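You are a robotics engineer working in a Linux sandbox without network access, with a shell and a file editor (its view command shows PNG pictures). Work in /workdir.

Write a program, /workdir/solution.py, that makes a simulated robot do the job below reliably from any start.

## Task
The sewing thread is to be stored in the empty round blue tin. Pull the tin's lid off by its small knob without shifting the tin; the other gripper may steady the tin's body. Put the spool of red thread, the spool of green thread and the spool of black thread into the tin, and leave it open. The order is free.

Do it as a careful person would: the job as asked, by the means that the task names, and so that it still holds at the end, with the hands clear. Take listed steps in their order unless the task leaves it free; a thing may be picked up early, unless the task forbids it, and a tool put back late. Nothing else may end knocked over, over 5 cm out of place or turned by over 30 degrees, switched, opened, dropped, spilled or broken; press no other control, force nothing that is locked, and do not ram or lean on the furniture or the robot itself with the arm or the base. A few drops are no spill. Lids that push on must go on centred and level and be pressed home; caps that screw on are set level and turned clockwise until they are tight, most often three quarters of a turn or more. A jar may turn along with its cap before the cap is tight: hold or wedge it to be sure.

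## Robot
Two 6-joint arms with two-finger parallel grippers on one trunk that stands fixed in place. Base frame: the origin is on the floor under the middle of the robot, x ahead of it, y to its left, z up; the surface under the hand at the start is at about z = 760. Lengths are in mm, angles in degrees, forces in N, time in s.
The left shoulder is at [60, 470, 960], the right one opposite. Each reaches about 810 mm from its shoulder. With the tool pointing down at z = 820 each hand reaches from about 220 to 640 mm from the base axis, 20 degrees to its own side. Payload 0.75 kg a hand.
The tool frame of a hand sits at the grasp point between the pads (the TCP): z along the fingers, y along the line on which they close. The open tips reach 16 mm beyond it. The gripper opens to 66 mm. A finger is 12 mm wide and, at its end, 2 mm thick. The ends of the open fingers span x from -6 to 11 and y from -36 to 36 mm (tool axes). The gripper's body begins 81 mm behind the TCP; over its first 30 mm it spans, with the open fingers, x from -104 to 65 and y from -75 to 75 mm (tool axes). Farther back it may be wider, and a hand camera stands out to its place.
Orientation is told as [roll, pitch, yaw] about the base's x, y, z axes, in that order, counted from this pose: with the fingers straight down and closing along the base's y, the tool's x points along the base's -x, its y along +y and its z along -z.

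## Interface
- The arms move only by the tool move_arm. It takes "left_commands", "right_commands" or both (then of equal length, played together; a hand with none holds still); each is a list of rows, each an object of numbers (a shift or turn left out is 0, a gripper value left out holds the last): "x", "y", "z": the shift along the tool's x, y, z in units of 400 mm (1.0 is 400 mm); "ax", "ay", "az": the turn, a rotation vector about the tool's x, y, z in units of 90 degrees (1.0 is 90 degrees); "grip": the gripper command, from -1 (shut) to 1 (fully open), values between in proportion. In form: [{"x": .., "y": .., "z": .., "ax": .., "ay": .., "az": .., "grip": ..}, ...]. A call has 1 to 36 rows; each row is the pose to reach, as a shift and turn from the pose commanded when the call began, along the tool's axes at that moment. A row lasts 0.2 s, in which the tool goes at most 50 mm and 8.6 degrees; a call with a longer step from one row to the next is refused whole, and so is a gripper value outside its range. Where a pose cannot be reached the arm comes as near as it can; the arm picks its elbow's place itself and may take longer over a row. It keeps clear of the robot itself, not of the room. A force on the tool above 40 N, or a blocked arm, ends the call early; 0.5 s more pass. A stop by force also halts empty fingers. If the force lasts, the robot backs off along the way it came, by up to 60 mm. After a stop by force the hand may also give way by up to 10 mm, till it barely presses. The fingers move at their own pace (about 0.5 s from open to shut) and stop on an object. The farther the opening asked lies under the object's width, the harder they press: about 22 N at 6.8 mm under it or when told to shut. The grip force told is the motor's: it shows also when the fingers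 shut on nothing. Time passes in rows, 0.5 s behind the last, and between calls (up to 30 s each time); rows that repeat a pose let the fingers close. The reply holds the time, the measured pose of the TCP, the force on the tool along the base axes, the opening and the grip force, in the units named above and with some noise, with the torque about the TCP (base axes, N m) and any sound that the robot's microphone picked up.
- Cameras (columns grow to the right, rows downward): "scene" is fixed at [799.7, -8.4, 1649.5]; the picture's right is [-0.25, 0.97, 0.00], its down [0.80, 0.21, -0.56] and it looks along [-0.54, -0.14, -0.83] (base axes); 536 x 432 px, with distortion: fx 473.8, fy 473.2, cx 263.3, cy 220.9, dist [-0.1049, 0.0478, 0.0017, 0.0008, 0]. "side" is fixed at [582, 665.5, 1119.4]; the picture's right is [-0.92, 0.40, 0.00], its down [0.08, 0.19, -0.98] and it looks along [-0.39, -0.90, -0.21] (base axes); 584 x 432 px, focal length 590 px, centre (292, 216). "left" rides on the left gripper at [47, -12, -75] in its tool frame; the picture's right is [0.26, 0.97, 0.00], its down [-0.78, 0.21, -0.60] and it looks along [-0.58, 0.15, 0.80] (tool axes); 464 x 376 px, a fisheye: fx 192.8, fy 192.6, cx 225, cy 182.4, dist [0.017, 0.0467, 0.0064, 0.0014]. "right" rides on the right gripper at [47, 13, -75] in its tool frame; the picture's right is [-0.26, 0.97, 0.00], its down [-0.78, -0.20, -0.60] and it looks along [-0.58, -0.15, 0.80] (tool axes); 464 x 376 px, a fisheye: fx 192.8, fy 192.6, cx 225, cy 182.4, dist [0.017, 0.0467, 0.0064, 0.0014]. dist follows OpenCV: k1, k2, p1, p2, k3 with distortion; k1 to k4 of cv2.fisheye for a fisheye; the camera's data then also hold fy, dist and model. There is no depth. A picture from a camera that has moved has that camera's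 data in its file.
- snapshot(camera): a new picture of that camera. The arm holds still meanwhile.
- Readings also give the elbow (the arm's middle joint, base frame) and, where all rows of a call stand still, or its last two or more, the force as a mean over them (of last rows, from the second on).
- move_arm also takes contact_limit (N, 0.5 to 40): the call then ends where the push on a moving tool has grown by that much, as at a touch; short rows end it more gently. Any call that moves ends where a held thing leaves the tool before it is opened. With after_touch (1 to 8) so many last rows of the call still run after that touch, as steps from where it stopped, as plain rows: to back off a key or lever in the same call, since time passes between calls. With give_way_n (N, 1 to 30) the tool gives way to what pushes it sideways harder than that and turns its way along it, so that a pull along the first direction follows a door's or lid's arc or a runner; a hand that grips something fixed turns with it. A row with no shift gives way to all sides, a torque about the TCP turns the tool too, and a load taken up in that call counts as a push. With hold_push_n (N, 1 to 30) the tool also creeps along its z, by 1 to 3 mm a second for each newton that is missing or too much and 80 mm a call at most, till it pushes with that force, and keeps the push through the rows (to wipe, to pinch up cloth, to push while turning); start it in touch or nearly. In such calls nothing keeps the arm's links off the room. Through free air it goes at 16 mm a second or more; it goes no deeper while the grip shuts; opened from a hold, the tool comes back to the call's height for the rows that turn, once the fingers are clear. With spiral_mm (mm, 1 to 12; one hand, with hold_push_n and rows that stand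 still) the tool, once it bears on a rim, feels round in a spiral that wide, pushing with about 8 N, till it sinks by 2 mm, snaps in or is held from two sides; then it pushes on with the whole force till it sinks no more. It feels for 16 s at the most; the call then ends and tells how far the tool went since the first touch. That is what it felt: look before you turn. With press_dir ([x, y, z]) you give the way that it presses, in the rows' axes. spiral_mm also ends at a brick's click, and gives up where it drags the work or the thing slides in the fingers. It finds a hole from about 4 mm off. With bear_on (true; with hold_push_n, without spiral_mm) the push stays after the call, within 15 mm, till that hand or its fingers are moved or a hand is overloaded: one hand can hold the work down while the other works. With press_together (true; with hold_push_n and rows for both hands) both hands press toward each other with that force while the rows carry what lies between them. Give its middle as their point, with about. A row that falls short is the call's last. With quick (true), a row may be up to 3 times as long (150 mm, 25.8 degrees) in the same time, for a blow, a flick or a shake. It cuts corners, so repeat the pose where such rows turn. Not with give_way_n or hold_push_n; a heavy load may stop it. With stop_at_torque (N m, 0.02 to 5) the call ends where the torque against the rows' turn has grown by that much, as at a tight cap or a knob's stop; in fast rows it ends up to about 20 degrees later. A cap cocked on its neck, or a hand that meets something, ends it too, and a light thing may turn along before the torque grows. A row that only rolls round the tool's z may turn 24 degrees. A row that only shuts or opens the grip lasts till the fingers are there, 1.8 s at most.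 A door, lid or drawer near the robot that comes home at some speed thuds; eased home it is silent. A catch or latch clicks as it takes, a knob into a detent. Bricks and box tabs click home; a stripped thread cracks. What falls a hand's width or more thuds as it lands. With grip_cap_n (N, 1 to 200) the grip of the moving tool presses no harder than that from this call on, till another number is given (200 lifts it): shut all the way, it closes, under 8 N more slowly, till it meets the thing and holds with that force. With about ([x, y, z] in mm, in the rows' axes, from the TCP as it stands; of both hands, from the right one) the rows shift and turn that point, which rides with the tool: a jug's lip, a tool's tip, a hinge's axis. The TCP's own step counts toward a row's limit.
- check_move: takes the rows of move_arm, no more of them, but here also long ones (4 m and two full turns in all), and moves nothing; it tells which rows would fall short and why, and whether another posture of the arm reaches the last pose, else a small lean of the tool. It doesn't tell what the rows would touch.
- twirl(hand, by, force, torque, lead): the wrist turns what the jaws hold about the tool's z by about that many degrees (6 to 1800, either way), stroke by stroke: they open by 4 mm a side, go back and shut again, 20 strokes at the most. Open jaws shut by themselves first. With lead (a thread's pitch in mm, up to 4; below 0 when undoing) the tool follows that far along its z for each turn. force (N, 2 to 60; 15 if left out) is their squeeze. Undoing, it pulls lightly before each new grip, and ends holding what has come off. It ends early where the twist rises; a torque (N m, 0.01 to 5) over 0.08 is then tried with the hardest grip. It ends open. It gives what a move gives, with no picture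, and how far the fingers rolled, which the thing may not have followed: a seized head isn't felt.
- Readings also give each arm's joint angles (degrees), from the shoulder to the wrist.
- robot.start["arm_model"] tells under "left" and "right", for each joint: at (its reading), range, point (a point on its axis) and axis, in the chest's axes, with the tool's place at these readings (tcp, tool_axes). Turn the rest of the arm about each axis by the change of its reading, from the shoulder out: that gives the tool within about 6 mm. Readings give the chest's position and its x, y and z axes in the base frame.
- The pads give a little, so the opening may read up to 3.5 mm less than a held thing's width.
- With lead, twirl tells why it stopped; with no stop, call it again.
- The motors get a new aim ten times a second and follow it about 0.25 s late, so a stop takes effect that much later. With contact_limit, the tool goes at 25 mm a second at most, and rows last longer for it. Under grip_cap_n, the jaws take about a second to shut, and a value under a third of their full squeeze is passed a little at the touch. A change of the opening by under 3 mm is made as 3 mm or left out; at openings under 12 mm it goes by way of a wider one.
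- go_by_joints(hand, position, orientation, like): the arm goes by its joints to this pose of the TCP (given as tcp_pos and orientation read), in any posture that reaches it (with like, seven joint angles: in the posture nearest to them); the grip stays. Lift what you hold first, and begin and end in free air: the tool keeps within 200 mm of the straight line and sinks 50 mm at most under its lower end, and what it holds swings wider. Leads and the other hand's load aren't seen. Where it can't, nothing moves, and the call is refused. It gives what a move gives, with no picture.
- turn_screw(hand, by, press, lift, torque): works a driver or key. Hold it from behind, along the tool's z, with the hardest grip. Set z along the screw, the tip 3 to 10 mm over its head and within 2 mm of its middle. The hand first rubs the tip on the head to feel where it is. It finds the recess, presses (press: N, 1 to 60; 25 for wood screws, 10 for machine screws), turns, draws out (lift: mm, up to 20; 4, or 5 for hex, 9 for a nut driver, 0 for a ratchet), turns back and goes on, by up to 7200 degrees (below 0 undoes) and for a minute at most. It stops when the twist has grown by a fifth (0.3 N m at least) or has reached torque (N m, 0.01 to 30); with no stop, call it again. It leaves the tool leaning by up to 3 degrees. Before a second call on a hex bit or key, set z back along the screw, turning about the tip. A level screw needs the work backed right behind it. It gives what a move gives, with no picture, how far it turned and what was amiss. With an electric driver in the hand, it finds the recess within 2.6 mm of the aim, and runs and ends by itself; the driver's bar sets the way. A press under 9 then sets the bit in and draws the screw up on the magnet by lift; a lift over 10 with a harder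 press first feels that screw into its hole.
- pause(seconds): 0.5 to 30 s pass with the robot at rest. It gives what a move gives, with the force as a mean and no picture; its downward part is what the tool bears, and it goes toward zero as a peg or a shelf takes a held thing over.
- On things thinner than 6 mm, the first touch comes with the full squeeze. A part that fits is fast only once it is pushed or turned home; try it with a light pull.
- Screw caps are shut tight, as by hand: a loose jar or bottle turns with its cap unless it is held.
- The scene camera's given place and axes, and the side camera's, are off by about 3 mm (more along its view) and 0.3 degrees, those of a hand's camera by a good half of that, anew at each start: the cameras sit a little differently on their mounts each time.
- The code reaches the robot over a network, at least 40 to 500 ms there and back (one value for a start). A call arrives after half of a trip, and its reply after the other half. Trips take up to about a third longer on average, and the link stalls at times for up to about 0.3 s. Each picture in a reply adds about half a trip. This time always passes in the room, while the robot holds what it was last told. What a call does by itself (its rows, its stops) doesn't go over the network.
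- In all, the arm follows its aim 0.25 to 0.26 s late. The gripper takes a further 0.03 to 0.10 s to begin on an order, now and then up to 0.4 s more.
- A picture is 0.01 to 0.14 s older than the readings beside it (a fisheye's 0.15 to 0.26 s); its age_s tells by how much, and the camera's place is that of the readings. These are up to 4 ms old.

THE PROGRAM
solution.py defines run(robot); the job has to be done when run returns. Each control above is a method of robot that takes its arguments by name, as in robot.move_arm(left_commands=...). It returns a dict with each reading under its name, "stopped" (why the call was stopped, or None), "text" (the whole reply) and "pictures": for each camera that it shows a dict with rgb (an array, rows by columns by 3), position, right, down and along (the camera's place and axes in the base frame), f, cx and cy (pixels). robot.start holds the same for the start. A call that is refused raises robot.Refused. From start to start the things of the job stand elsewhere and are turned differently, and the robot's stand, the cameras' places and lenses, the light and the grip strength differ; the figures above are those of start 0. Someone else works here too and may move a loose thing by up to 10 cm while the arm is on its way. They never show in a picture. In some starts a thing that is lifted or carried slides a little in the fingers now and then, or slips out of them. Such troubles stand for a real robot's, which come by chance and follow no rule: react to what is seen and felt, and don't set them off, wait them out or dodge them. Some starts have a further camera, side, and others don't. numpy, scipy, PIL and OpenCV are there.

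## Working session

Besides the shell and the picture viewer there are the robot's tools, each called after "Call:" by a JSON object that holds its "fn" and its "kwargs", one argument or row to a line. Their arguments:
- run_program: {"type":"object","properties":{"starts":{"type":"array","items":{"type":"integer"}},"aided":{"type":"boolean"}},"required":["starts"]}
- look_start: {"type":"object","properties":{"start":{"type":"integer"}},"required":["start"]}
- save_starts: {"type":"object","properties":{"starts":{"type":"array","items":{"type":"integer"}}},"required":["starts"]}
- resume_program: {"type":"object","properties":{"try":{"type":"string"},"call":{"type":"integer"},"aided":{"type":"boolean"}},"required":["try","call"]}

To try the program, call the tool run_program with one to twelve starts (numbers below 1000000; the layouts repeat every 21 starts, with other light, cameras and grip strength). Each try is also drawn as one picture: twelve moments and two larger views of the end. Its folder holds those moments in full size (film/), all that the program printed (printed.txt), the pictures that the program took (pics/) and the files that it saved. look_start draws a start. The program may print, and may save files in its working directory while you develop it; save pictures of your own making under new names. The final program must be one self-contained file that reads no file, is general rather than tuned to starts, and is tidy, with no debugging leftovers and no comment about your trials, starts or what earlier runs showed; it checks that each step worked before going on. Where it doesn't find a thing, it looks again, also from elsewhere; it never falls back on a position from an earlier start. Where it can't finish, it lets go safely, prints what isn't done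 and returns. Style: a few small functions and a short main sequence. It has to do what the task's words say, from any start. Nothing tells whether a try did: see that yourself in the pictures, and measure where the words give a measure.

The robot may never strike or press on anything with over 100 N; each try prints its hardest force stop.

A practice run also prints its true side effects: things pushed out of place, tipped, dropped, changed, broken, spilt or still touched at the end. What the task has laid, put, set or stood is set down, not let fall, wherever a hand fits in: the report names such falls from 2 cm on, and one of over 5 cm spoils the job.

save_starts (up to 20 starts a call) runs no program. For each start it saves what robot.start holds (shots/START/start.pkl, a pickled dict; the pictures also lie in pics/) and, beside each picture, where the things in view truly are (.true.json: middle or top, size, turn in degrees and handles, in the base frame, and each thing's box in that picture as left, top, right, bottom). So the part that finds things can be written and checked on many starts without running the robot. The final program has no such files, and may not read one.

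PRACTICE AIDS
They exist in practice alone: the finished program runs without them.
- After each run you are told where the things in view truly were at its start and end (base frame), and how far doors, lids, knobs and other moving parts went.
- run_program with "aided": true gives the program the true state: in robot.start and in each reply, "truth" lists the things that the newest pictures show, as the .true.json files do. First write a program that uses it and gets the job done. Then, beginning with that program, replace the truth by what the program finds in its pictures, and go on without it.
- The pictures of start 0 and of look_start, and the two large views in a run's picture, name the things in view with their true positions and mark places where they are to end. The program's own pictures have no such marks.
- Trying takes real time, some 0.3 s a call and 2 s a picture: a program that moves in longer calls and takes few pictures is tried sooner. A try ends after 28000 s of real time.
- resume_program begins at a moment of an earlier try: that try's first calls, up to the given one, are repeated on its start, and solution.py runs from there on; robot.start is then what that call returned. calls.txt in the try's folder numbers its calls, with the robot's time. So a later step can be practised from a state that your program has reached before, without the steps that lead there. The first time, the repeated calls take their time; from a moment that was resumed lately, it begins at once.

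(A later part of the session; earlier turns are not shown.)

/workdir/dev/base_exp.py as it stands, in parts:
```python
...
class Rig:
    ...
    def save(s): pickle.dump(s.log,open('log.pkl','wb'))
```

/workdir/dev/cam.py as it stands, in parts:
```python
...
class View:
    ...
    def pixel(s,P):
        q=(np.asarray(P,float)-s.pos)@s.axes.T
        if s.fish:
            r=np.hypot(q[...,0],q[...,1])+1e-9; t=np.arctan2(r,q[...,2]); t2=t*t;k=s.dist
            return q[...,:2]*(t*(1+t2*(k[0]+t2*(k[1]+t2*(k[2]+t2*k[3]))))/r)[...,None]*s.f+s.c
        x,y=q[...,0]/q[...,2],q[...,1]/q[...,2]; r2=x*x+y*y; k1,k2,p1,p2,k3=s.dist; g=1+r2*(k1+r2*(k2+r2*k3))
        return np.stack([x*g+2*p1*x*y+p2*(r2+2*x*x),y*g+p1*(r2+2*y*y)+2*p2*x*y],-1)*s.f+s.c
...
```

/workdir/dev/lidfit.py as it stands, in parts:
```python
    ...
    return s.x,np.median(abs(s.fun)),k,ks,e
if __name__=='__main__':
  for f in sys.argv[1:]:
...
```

View /workdir/dev/t.png

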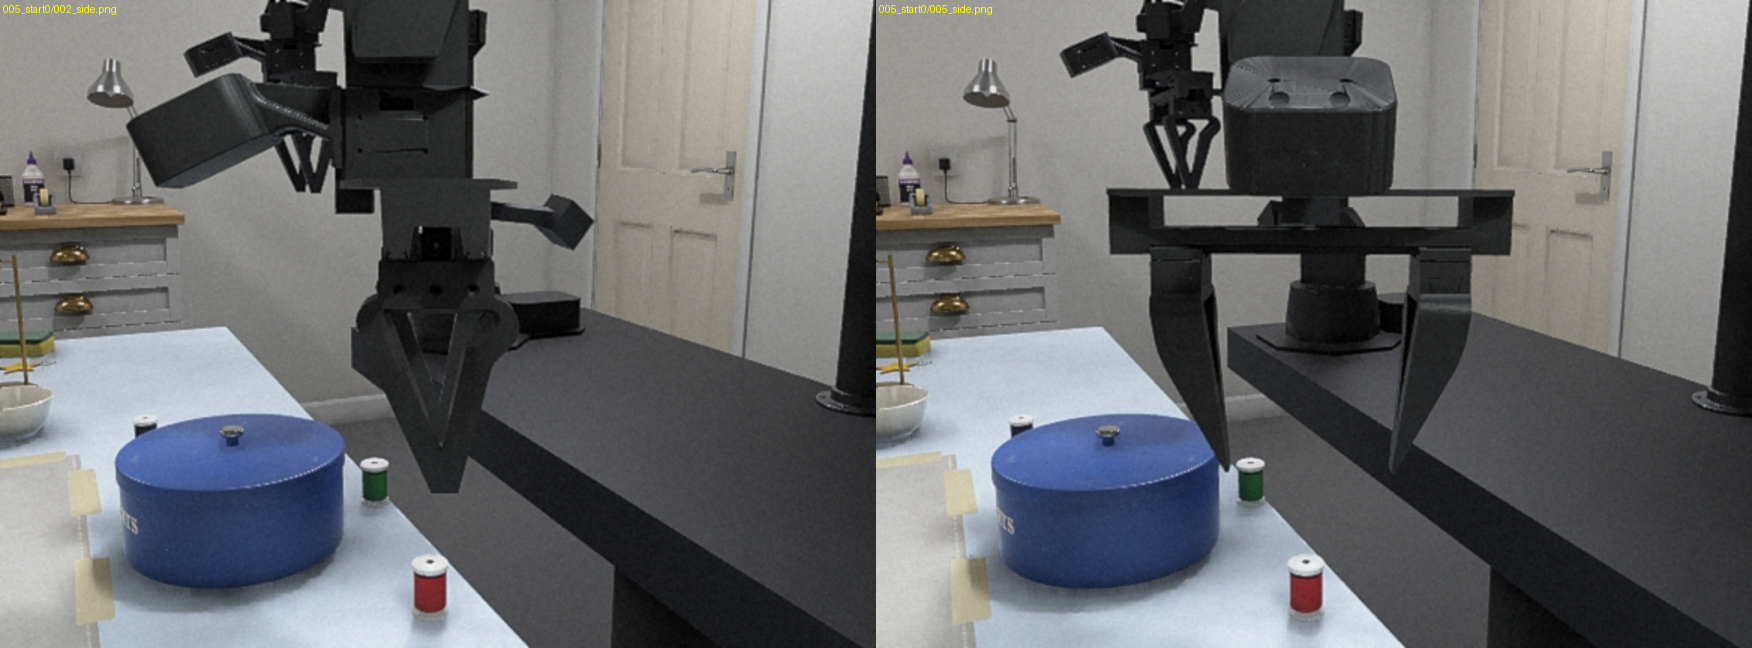

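View /workdir/dev/t2.png

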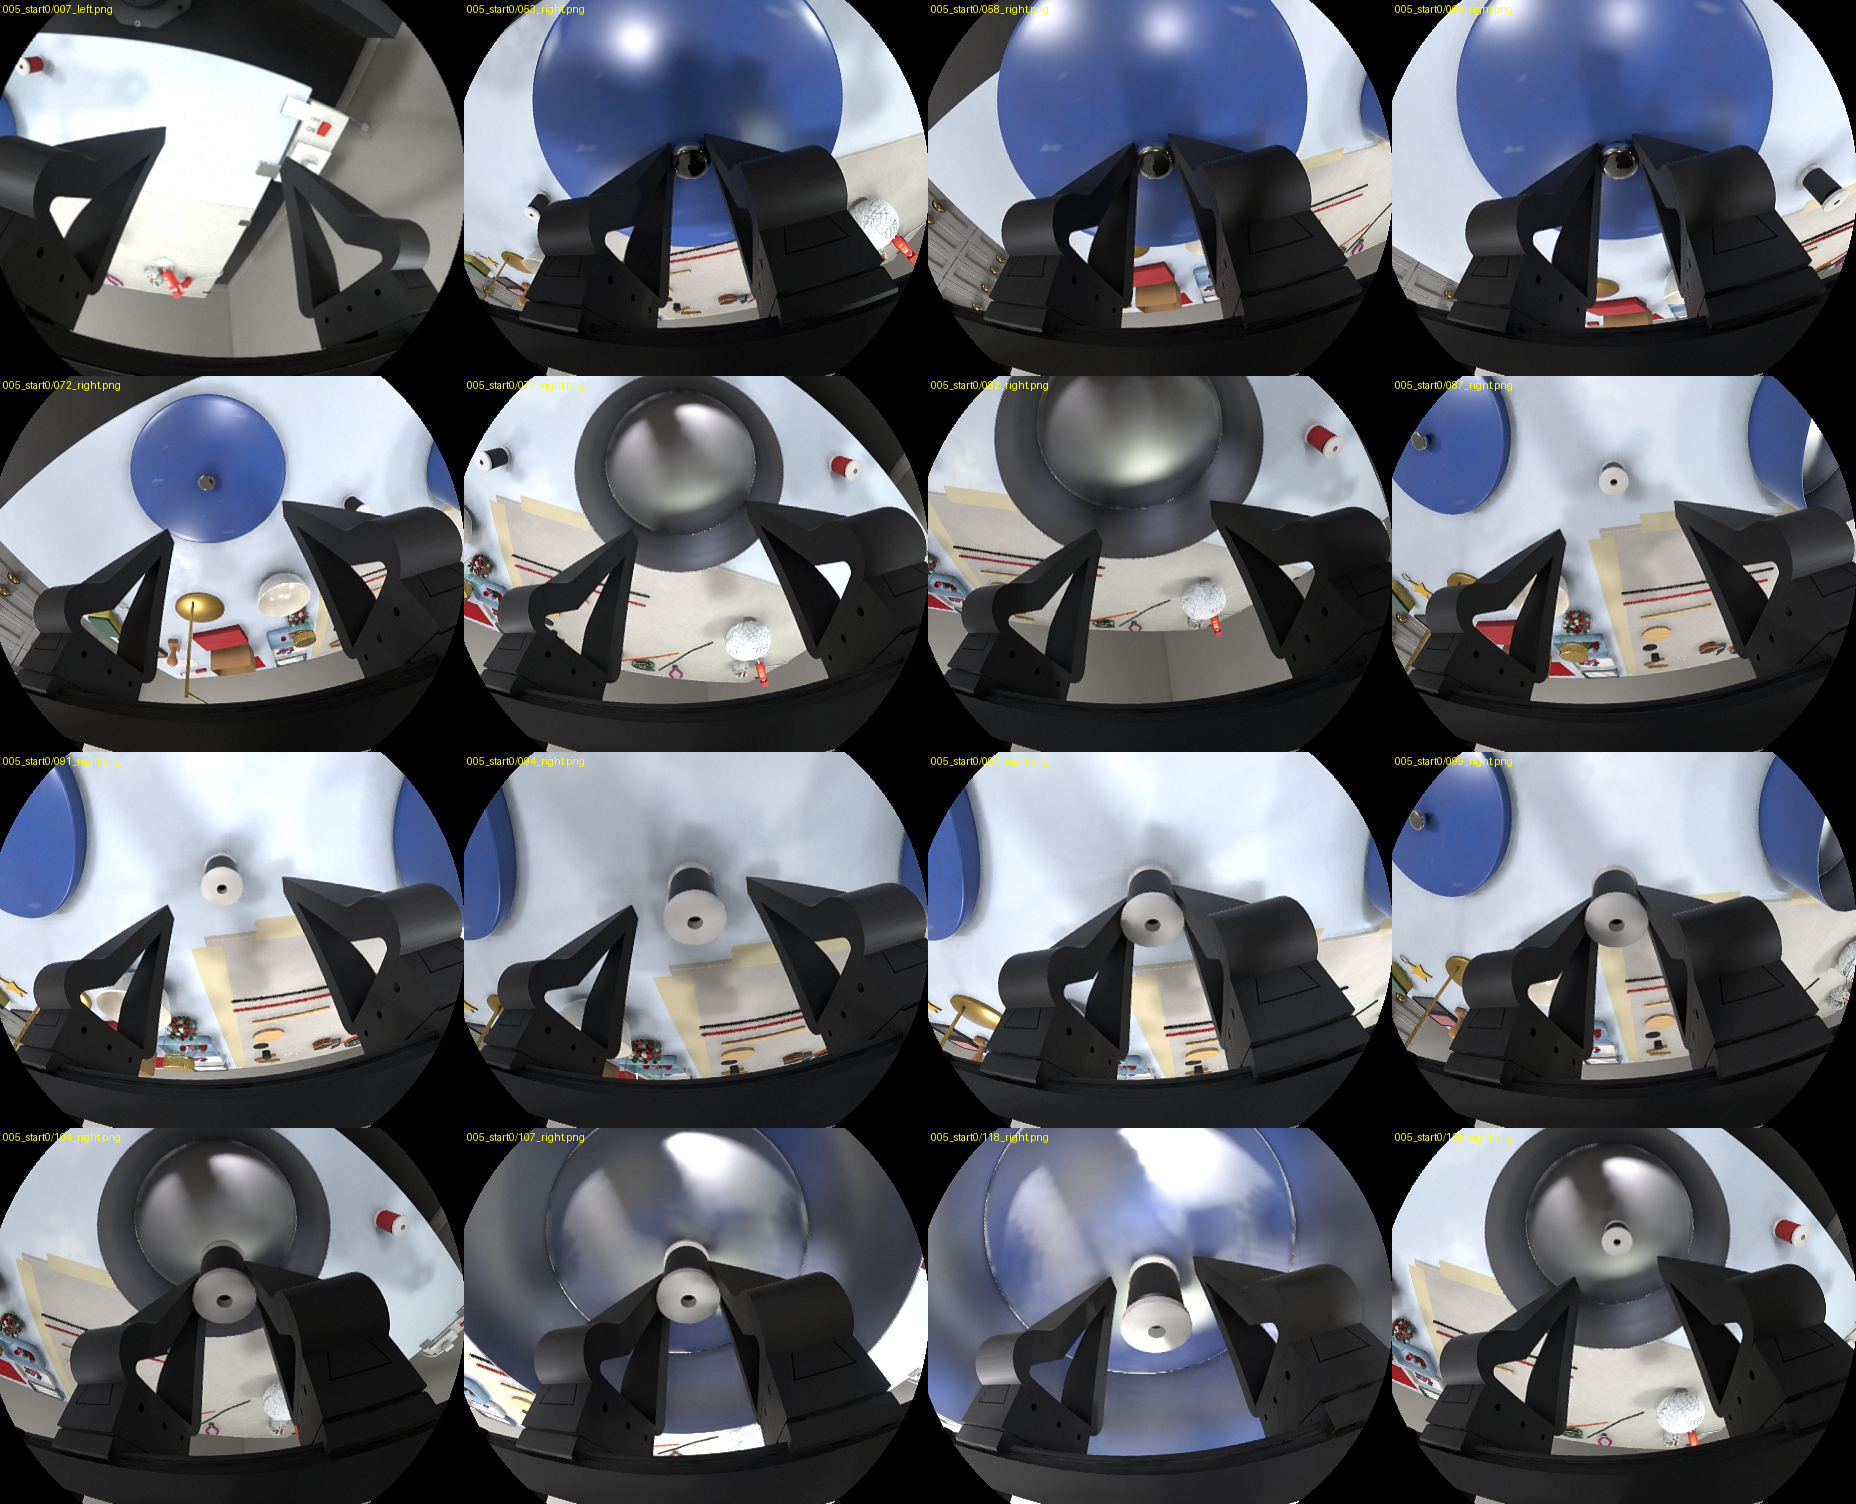

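```bash
cd /workdir; cat > dev/tips0.py <<'E'
import sys,pickle; sys.path.insert(0,'dev')
from cam import *
from PIL import Image
R0=np.diag([-1.,1.,-1.])
rows=[]
for h in('right','left'):
    ims=[]
    for s in (1,4,8):
        d=pickle.load(open(f'shots/{s}/start.pkl','rb')); v=View(d['pictures'][h])
        R=Rot.from_euler('xyz',d[h+'_orientation'],degrees=True).as_matrix()@R0; p=np.array(d[h+'_tcp_pos'])
        print(h,s,np.round(R.T@(v.pos-p),1),np.round(v.axes@R,3).tolist(),v.f,v.c,v.dist)
        im=(255*(v.rgb/255.)**.55).astype(np.uint8)
        im=cv2.resize(im[110:220,125:335],None,fx=3.3,fy=3.3,interpolation=cv2.INTER_CUBIC)
        for y in(-33,33):
            for x in(-6,6):
                u=(v.pixel(p+R@[x,y,16])-[125,110]+.5)*3.3-.5
                cv2.circle(im,tuple(int(round(a)) for a in u),2,(255,0,0),-1)
        ims.append(im)
    rows.append(np.hstack(ims))
Image.fromarray(np.vstack(rows)).save('dev/t.png')
E
python3 dev/tips0.py
```

```text
right 1 [ 46.4  12.9 -75.5] [[-0.255, 0.967, -0.0], [-0.775, -0.205, -0.598], [-0.578, -0.153, 0.802]] [192.8 192.6] [225.  182.4] [0.017  0.0467 0.0064 0.0014]
right 4 [ 47.2  13.3 -75.8] [[-0.256, 0.967, 0.001], [-0.775, -0.204, -0.598], [-0.578, -0.154, 0.801]] [192.8 192.6] [225.  182.4] [0.017  0.0467 0.0064 0.0014]
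right 8 [ 48.5  11.9 -75.5] [[-0.256, 0.967, 0.003], [-0.776, -0.204, -0.596], [-0.576, -0.155, 0.803]] [192.8 192.6] [225.  182.4] [0.017  0.0467 0.0064 0.0014]
left 1 [ 47.6 -12.7 -75.7] [[0.256, 0.967, -0.0], [-0.775, 0.205, -0.597], [-0.577, 0.153, 0.802]] [192.8 192.6] [225.  182.4] [0.017  0.0467 0.0064 0.0014]
left 4 [ 47.1 -12.7 -76. ] [[0.257, 0.967, 0.003], [-0.775, 0.208, -0.597], [-0.578, 0.151, 0.802]] [192.8 192.6] [225.  182.4] [0.017  0.0467 0.0064 0.0014]
left 8 [ 46.8 -12.2 -76.2] [[0.257, 0.967, 0.001], [-0.775, 0.207, -0.597], [-0.577, 0.152, 0.802]] [192.8 192.6] [225.  182.4] [0.017  0.0467 0.0064 0.0014]
```

View /workdir/dev/t.png

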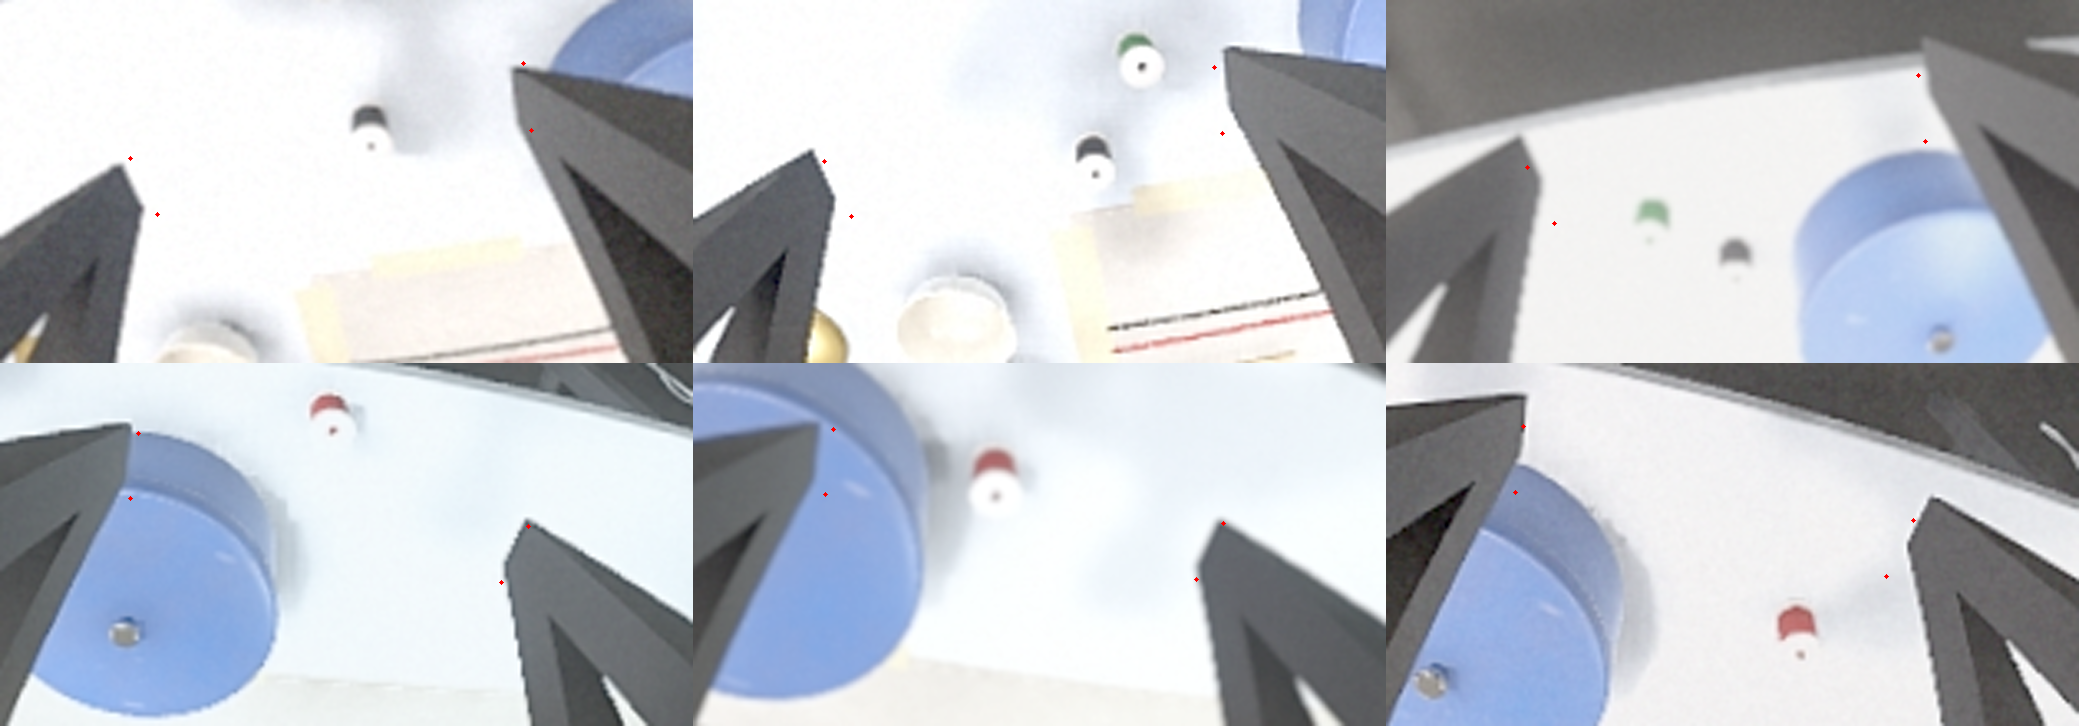

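```bash
cd /workdir; cat > dev/tips1.py <<'E'
import sys,pickle; sys.path.insert(0,'dev')
from cam import *
from PIL import Image
R0=np.diag([-1.,1.,-1.])
def samp(img,uv): return ndi.map_coordinates(img,[uv[...,1],uv[...,0]],order=1,mode='nearest')
def outline(g,gap=66):
    # g: half width, thickness, near slope x, near slope y, far slope x, far slope y, xc
    P=[];T=[]
    for sd in(1,-1):
        a=np.array([g[0],sd*(gap/2+g[1]),16]); b=np.array([-g[0],sd*(gap/2+g[6]),16]); a2=np.array([g[0],sd*(gap/2+g[6]),16])
        na=np.array([g[2],sd*g[3],-1]); fb=np.array([-g[4],sd*g[5],-1])
        for p0,d,ts,sg in((a,na,np.linspace(2,18,9),1),(b,a2-b,np.linspace(.15,.85,6),1),(b,fb,np.linspace(2,24,9),-1)):
            for t in ts: P.append(p0+d*t); T.append(d/np.linalg.norm(d)*sg*sd)
    return np.array(P),np.array(T)
def normals(v,P,T):
    u=v.pixel(P); t=v.pixel(P+T*.1)-u; t/=np.linalg.norm(t,axis=-1,keepdims=True); return u,np.stack([t[...,1],-t[...,0]],-1)
def edges(img,u,n,r):
    t=np.arange(-r,r+.01,.2); q=u[:,None]+n[:,None]*t[:,None]
    g=samp(img,q+n[:,None]*.75)-samp(img,q-n[:,None]*.75); k=g.argmax(1); i=np.arange(len(u))
    return q[i,k],g[i,k]
if __name__=='__main__':
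  data=[]
  g=np.array([5.5,2,.36,.4,.36,.03,0])
  for s in range(40):
    d=pickle.load(open(f'shots/{s}/start.pkl','rb'))
    for h in('right','left'):
        v=View(d['pictures'][h]); R=Rot.from_euler('xyz',d[h+'_orientation'],degrees=True).as_matrix()@R0; p=np.array(d[h+'_tcp_pos'])
        given=R.T@(v.pos-p); v.pos=np.array([47,12.5*(1 if h=='right' else -1),-75.7]); v.axes=v.axes@R
        img=cv2.GaussianBlur(v.rgb[...,2].astype(np.float32),(0,0),.8)
        P,T=outline(g); u,n=normals(v,P,T)
        xs=np.arange(-7,7.1,1.); O=np.stack(np.meshgrid(xs,xs,xs),-1).reshape(-1,3)
        U=v.pixel(P[None]-O[:,None]); sc=np.clip(samp(img,U+2*n)-samp(img,U-2*n),-60,100).mean(1)
        data.append([s,h,v,img,O[sc.argmax()],sc.max(),given-v.pos])
  data=[x for x in data if x[5]>75]; print(len(data))
  for it in range(4):
    obs=[]
    for x in data:
        P,T=outline(g); u,n=normals(x[2],P-x[4],T); e,w=edges(x[3],u,n,(4,3,2,2)[it]); obs.append((e,n,w>15))
    def res(z):
        P,T=outline(z[:7]); O=z[7:].reshape(-1,3)
        return np.concatenate([(((x[2].pixel(P-o)-e)*n).sum(1)*w) for x,o,(e,n,w) in zip(data,O,obs)]+[O.mean(0)*30,[(z[0]-5.7)*3]])
    r=least_squares(res,np.r_[g,np.array([x[4] for x in data]).ravel()],loss='soft_l1',f_scale=.5,max_nfev=8)
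    g=r.x[:7]; O=r.x[7:].reshape(-1,3)
    for x,o in zip(data,O): x[4]=o
    print(np.round(g,3),'rms',np.sqrt(np.mean(r.fun**2)),'sd',O.std(0))
  G=np.array([x[6] for x in data]); print('given sd',G.std(0),'corr',[round(np.corrcoef(G[:,i],O[:,i])[0,1],2) for i in range(3)],'sd of diff',(O-G).std(0))
  print(np.round(r.fun[:-4].reshape(len(data),-1).mean(0),1))
  for x in data[:14]: print(x[0],x[1],np.round(x[4],1),round(x[5]))
E
time python3 dev/tips1.py
```

```text
9
[5.497e+00 2.000e+00 3.210e-01 3.960e-01 3.330e-01 9.700e-02 1.000e-03] rms 5.544138998459868 sd [1.36976925 0.99395956 1.09992312]
[ 5.608  2.686  0.17   0.661  0.269  0.088 -0.407] rms 5.180843727157657 sd [1.32289901 1.17102418 1.0745384 ]
[ 5.53   2.687  0.16   0.575  0.279  0.098 -0.449] rms 5.161584128340851 sd [1.31744371 1.16420079 1.07816116]
[4.178 8.744 0.328 0.02  0.339 0.098 0.254] rms 2.164420137470485 sd [1.47957449 1.10832828 1.46414331]
given sd [0.5662702  0.3063053  0.26981087] corr [np.float64(0.1), np.float64(0.13), np.float64(0.12)] sd of diff [1.5310557  1.11212671 1.45630478]
[-0.1 -0.1 -0.1 -0.  -0.   0.   0.   0.1  0.1  0.1 -0.3 -0.2 -0.4 -0.3
 -0.2  0.2  0.1  0.1  0.1 -0.   0.1  0.   0.  -0.1 -0.2 -0.1 -0.1 -0.1
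 -0.1 -0.1 -0.  -0.  -0.   0.5 -0.1 -0.1 -0.2 -0.1 -0.1  0.2  0.2  0.2
  0.2  0.1  0.1 -0.5 -0.8 -0.5]
1 right [ 0.6  2.6 -0.7] 78
4 left [-0.5  1.5  0.7] 76
5 left [-1.7  1.7  0.3] 79
10 left [-0.2 -0.5 -2.7] 76
17 left [-0.   0.6 -0.6] 75
18 right [-3.2 -1.2  0. ] 78
21 right [-3.9  0.8  3. ] 78
26 right [-2.3  0.1 -1.1] 76
30 left [-0.4  0.7  0.8] 77
real	0m2.457s
user	0m2.823s
sys	0m0.207s
```

```bash
cd /workdir; cat > dev/tips2.py <<'E'
import sys,pickle; sys.path.insert(0,'dev')
from tips1 import *
rows=[]
g=np.array(eval(sys.argv[1]))
for h in('right','left'):
    ims=[]
    for s in (1,4):
        d=pickle.load(open(f'shots/{s}/start.pkl','rb')); v=View(d['pictures'][h])
        R=Rot.from_euler('xyz',d[h+'_orientation'],degrees=True).as_matrix()@R0; p=np.array(d[h+'_tcp_pos'])
        v.pos=np.array([47,12.5*(1 if h=='right' else -1),-75.7]); v.axes=v.axes@R
        im=(255*(v.rgb/255.)**.55).astype(np.uint8)
        im=cv2.resize(im[110:220,110:350],None,fx=4,fy=4,interpolation=cv2.INTER_CUBIC)
        u,n=normals(v,*outline(g))
        for a,b in zip(u,n):
            q=lambda z:tuple(int(round(c)) for c in (z-[110,110]+.5)*4-.5)
            cv2.circle(im,q(a),2,(255,0,0),-1); cv2.line(im,q(a),q(a+3*b),(0,160,0))
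        ims.append(im)
    rows.append(np.hstack(ims))
Image.fromarray(np.vstack(rows)).save('dev/t.png')
E
python3 dev/tips2.py "[5.5,2,.36,.4,.36,.03,0]"
```

```text
(no output)
```

View /workdir/dev/t.png

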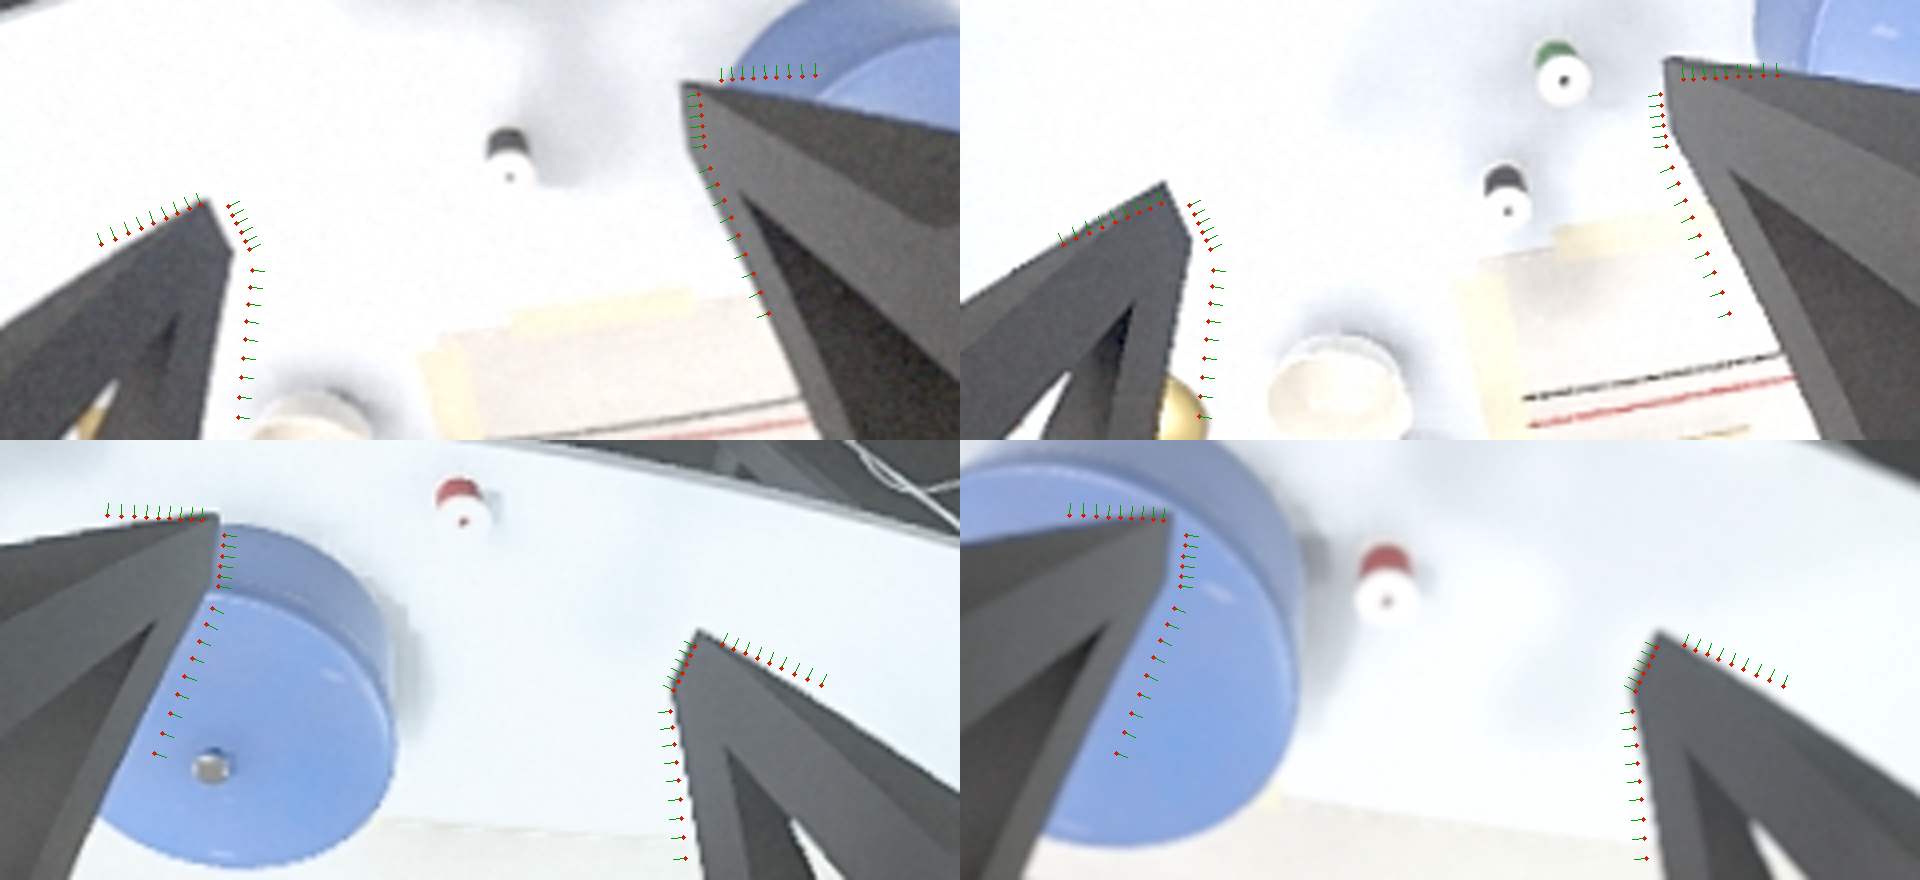

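```bash
cd /workdir; sed -i 's/g=np.array(\[5.5,2,.36,.4,.36,.03,0\])/g=np.array([5.5,2,.25,.45,.3,.1,0.5])/; s/x\[5\]>75/x[5]>78/; s/for it in range(4)/for it in range(6)/; s/(4,3,2,2)\[it\]/(4,3,2,2,2,2)[it]/; s/max_nfev=8/max_nfev=30,x_scale=np.r_[1,1,.03,.03,.03,.03,1,np.ones(3*len(data))]/; s/O.mean(0)\*30/O*.1,O.mean(0)*30/; s/\[O\*.1,O.mean/[O.ravel()*.05,O.mean/; s/r.fun\[:-4\]/r.fun[:48*len(data)]/' dev/tips1.py; sed -i 's/return np.concatenate(\[(((x\[2\]/return np.concatenate([(((x[2]/' dev/tips1.py; python3 - <<'E'
s=open('/workdir/dev/tips1.py').read()
s=s.replace("O.mean(0)*30,[(z[0]-5.7)*3]]","np.tile(O.mean(0)*2,200)]")
open('/workdir/dev/tips1.py','w').write(s)
E
time python3 dev/tips1.py
```

```text
78
[ 2.031 31.058  0.611 -1.479  0.349  0.102  0.236] rms 0.536993520705875 sd [1.48505758 0.94305212 1.83193332]
[ 1.386 36.419  0.776 -1.934  0.365  0.101  0.145] rms 0.24486923063248292 sd [1.42583885 0.94870446 1.82644054]
[ 1.346 32.841  0.608 -0.71   0.366  0.101  0.135] rms 0.21917739796095825 sd [1.41809949 0.94799535 1.82984605]
[ 1.312 34.364  0.555 -0.675  0.367  0.101  0.13 ] rms 0.2561966249043323 sd [1.47223347 0.94894685 1.84830513]
[ 1.116 37.     0.496 -0.775  0.375  0.102  0.102] rms 0.26730058973342646 sd [1.51212843 0.94978244 1.85994936]
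[ 0.789 32.383  0.459 -0.594  0.382  0.101  0.067] rms 0.24565176364138824 sd [1.41370816 0.95132492 1.78475013]
given sd [0.55980898 0.54728078 0.2339161 ] corr [np.float64(-0.02), np.float64(-0.08), np.float64(-0.14)] sd of diff [1.53253735 1.1353546  1.83256175]
[ 0.1  0.1  0.1  0.1  0.   0.  -0.  -0.  -0.1  0.1  0.  -0.  -0.  -0.1
 -0.  -0.3 -0.2 -0.2 -0.2 -0.1 -0.   0.   0.1  0.1  0.1  0.1  0.1  0.1
  0.   0.  -0.  -0.  -0.1  0.2  0.2  0.1  0.1  0.1  0.1 -0.1 -0.1 -0.1
 -0.1 -0.  -0.   0.  -0.   0. ]
0 right [ 2.  -0.1 -5.2] 97
0 left [ 1.2  0.1 -0.4] 98
1 right [ 2.8  2.6 -0.5] 100
1 left [ 2.2  0.9 -0.7] 97
2 right [-0.6 -0.9 -1.6] 100
2 left [-1.7  1.   1.5] 96
3 right [-0.9 -1.5  4.3] 99
3 left [-0.6  1.5  0.9] 98
4 right [-1.2  0.1  3.1] 99
4 left [1.6 1.5 0.6] 100
5 right [-0.7  2.3  1.3] 93
5 left [0.7 1.8 0.4] 98
6 right [ 0.3  0.6 -2.5] 94
6 left [ 3.   2.1 -3.9] 97
real	0m38.278s
user	0m52.362s
sys	0m0.243s
```

```bash
cd /workdir; python3 - <<'E'
s=open('/workdir/dev/tips1.py').read()
s=s.replace("np.tile(O.mean(0)*2,200)]","np.tile(O.mean(0)*2,200),np.tile([(z[1]-2)*3,(z[3]-.42)*30],200)]").replace("for it in range(6)","for it in range(3)").replace("(4,3,2,2,2,2)","(3,2,2)").replace("[5.5,2,.25,.45,.3,.1,0.5]","[5.,2,.27,.42,.33,.1,0.1]")
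open('/workdir/dev/tips1.py','w').write(s)
E
time python3 dev/tips1.py
```

```text
78
[5.185 2.017 0.214 0.421 0.315 0.091 0.252] rms 1.2659442936027763 sd [1.43104229 0.94866677 1.81453727]
[5.196 2.022 0.214 0.421 0.313 0.091 0.248] rms 1.2634218452663801 sd [1.43393406 0.95248811 1.83173295]
[5.197 2.022 0.214 0.421 0.313 0.091 0.251] rms 1.2621859666027733 sd [1.4320168  0.9509379  1.83187896]
given sd [0.55980898 0.54728078 0.2339161 ] corr [np.float64(-0.03), np.float64(-0.08), np.float64(-0.13)] sd of diff [1.5540001  1.13603981 1.87638666]
[-0.2 -0.1 -0.1 -0.1 -0.   0.   0.1  0.1  0.1 -0.2 -0.3 -0.2 -0.2 -0.2
 -0.1  0.3  0.3  0.2  0.1  0.1  0.  -0.  -0.1 -0.2 -0.2 -0.2 -0.2 -0.1
 -0.1 -0.1 -0.   0.1  0.1 -0.  -0.1 -0.1 -0.1 -0.1 -0.   0.5  0.4  0.3
  0.2  0.2  0.1 -0.  -0.2 -0.3]
0 right [-1.4 -0.1 -5.6] 97
0 left [-2.1  0.1 -0.5] 98
1 right [-0.3  2.6 -0.7] 100
1 left [-0.9  0.9 -0.8] 97
2 right [-3.9 -1.  -1.9] 100
2 left [-5.   1.   1.2] 95
3 right [-4.  -1.5  4.1] 100
3 left [-3.8  1.4  0.9] 97
4 right [-4.4  0.1  2.8] 99
4 left [-1.4  1.5  0.6] 100
5 right [-3.8  2.3  1.3] 94
5 left [-2.5  1.7  0.3] 98
6 right [-3.   0.6 -2.6] 93
6 left [-0.1  2.  -4. ] 97
real	0m12.975s
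user	0m16.979s
sys	0m0.204s
```

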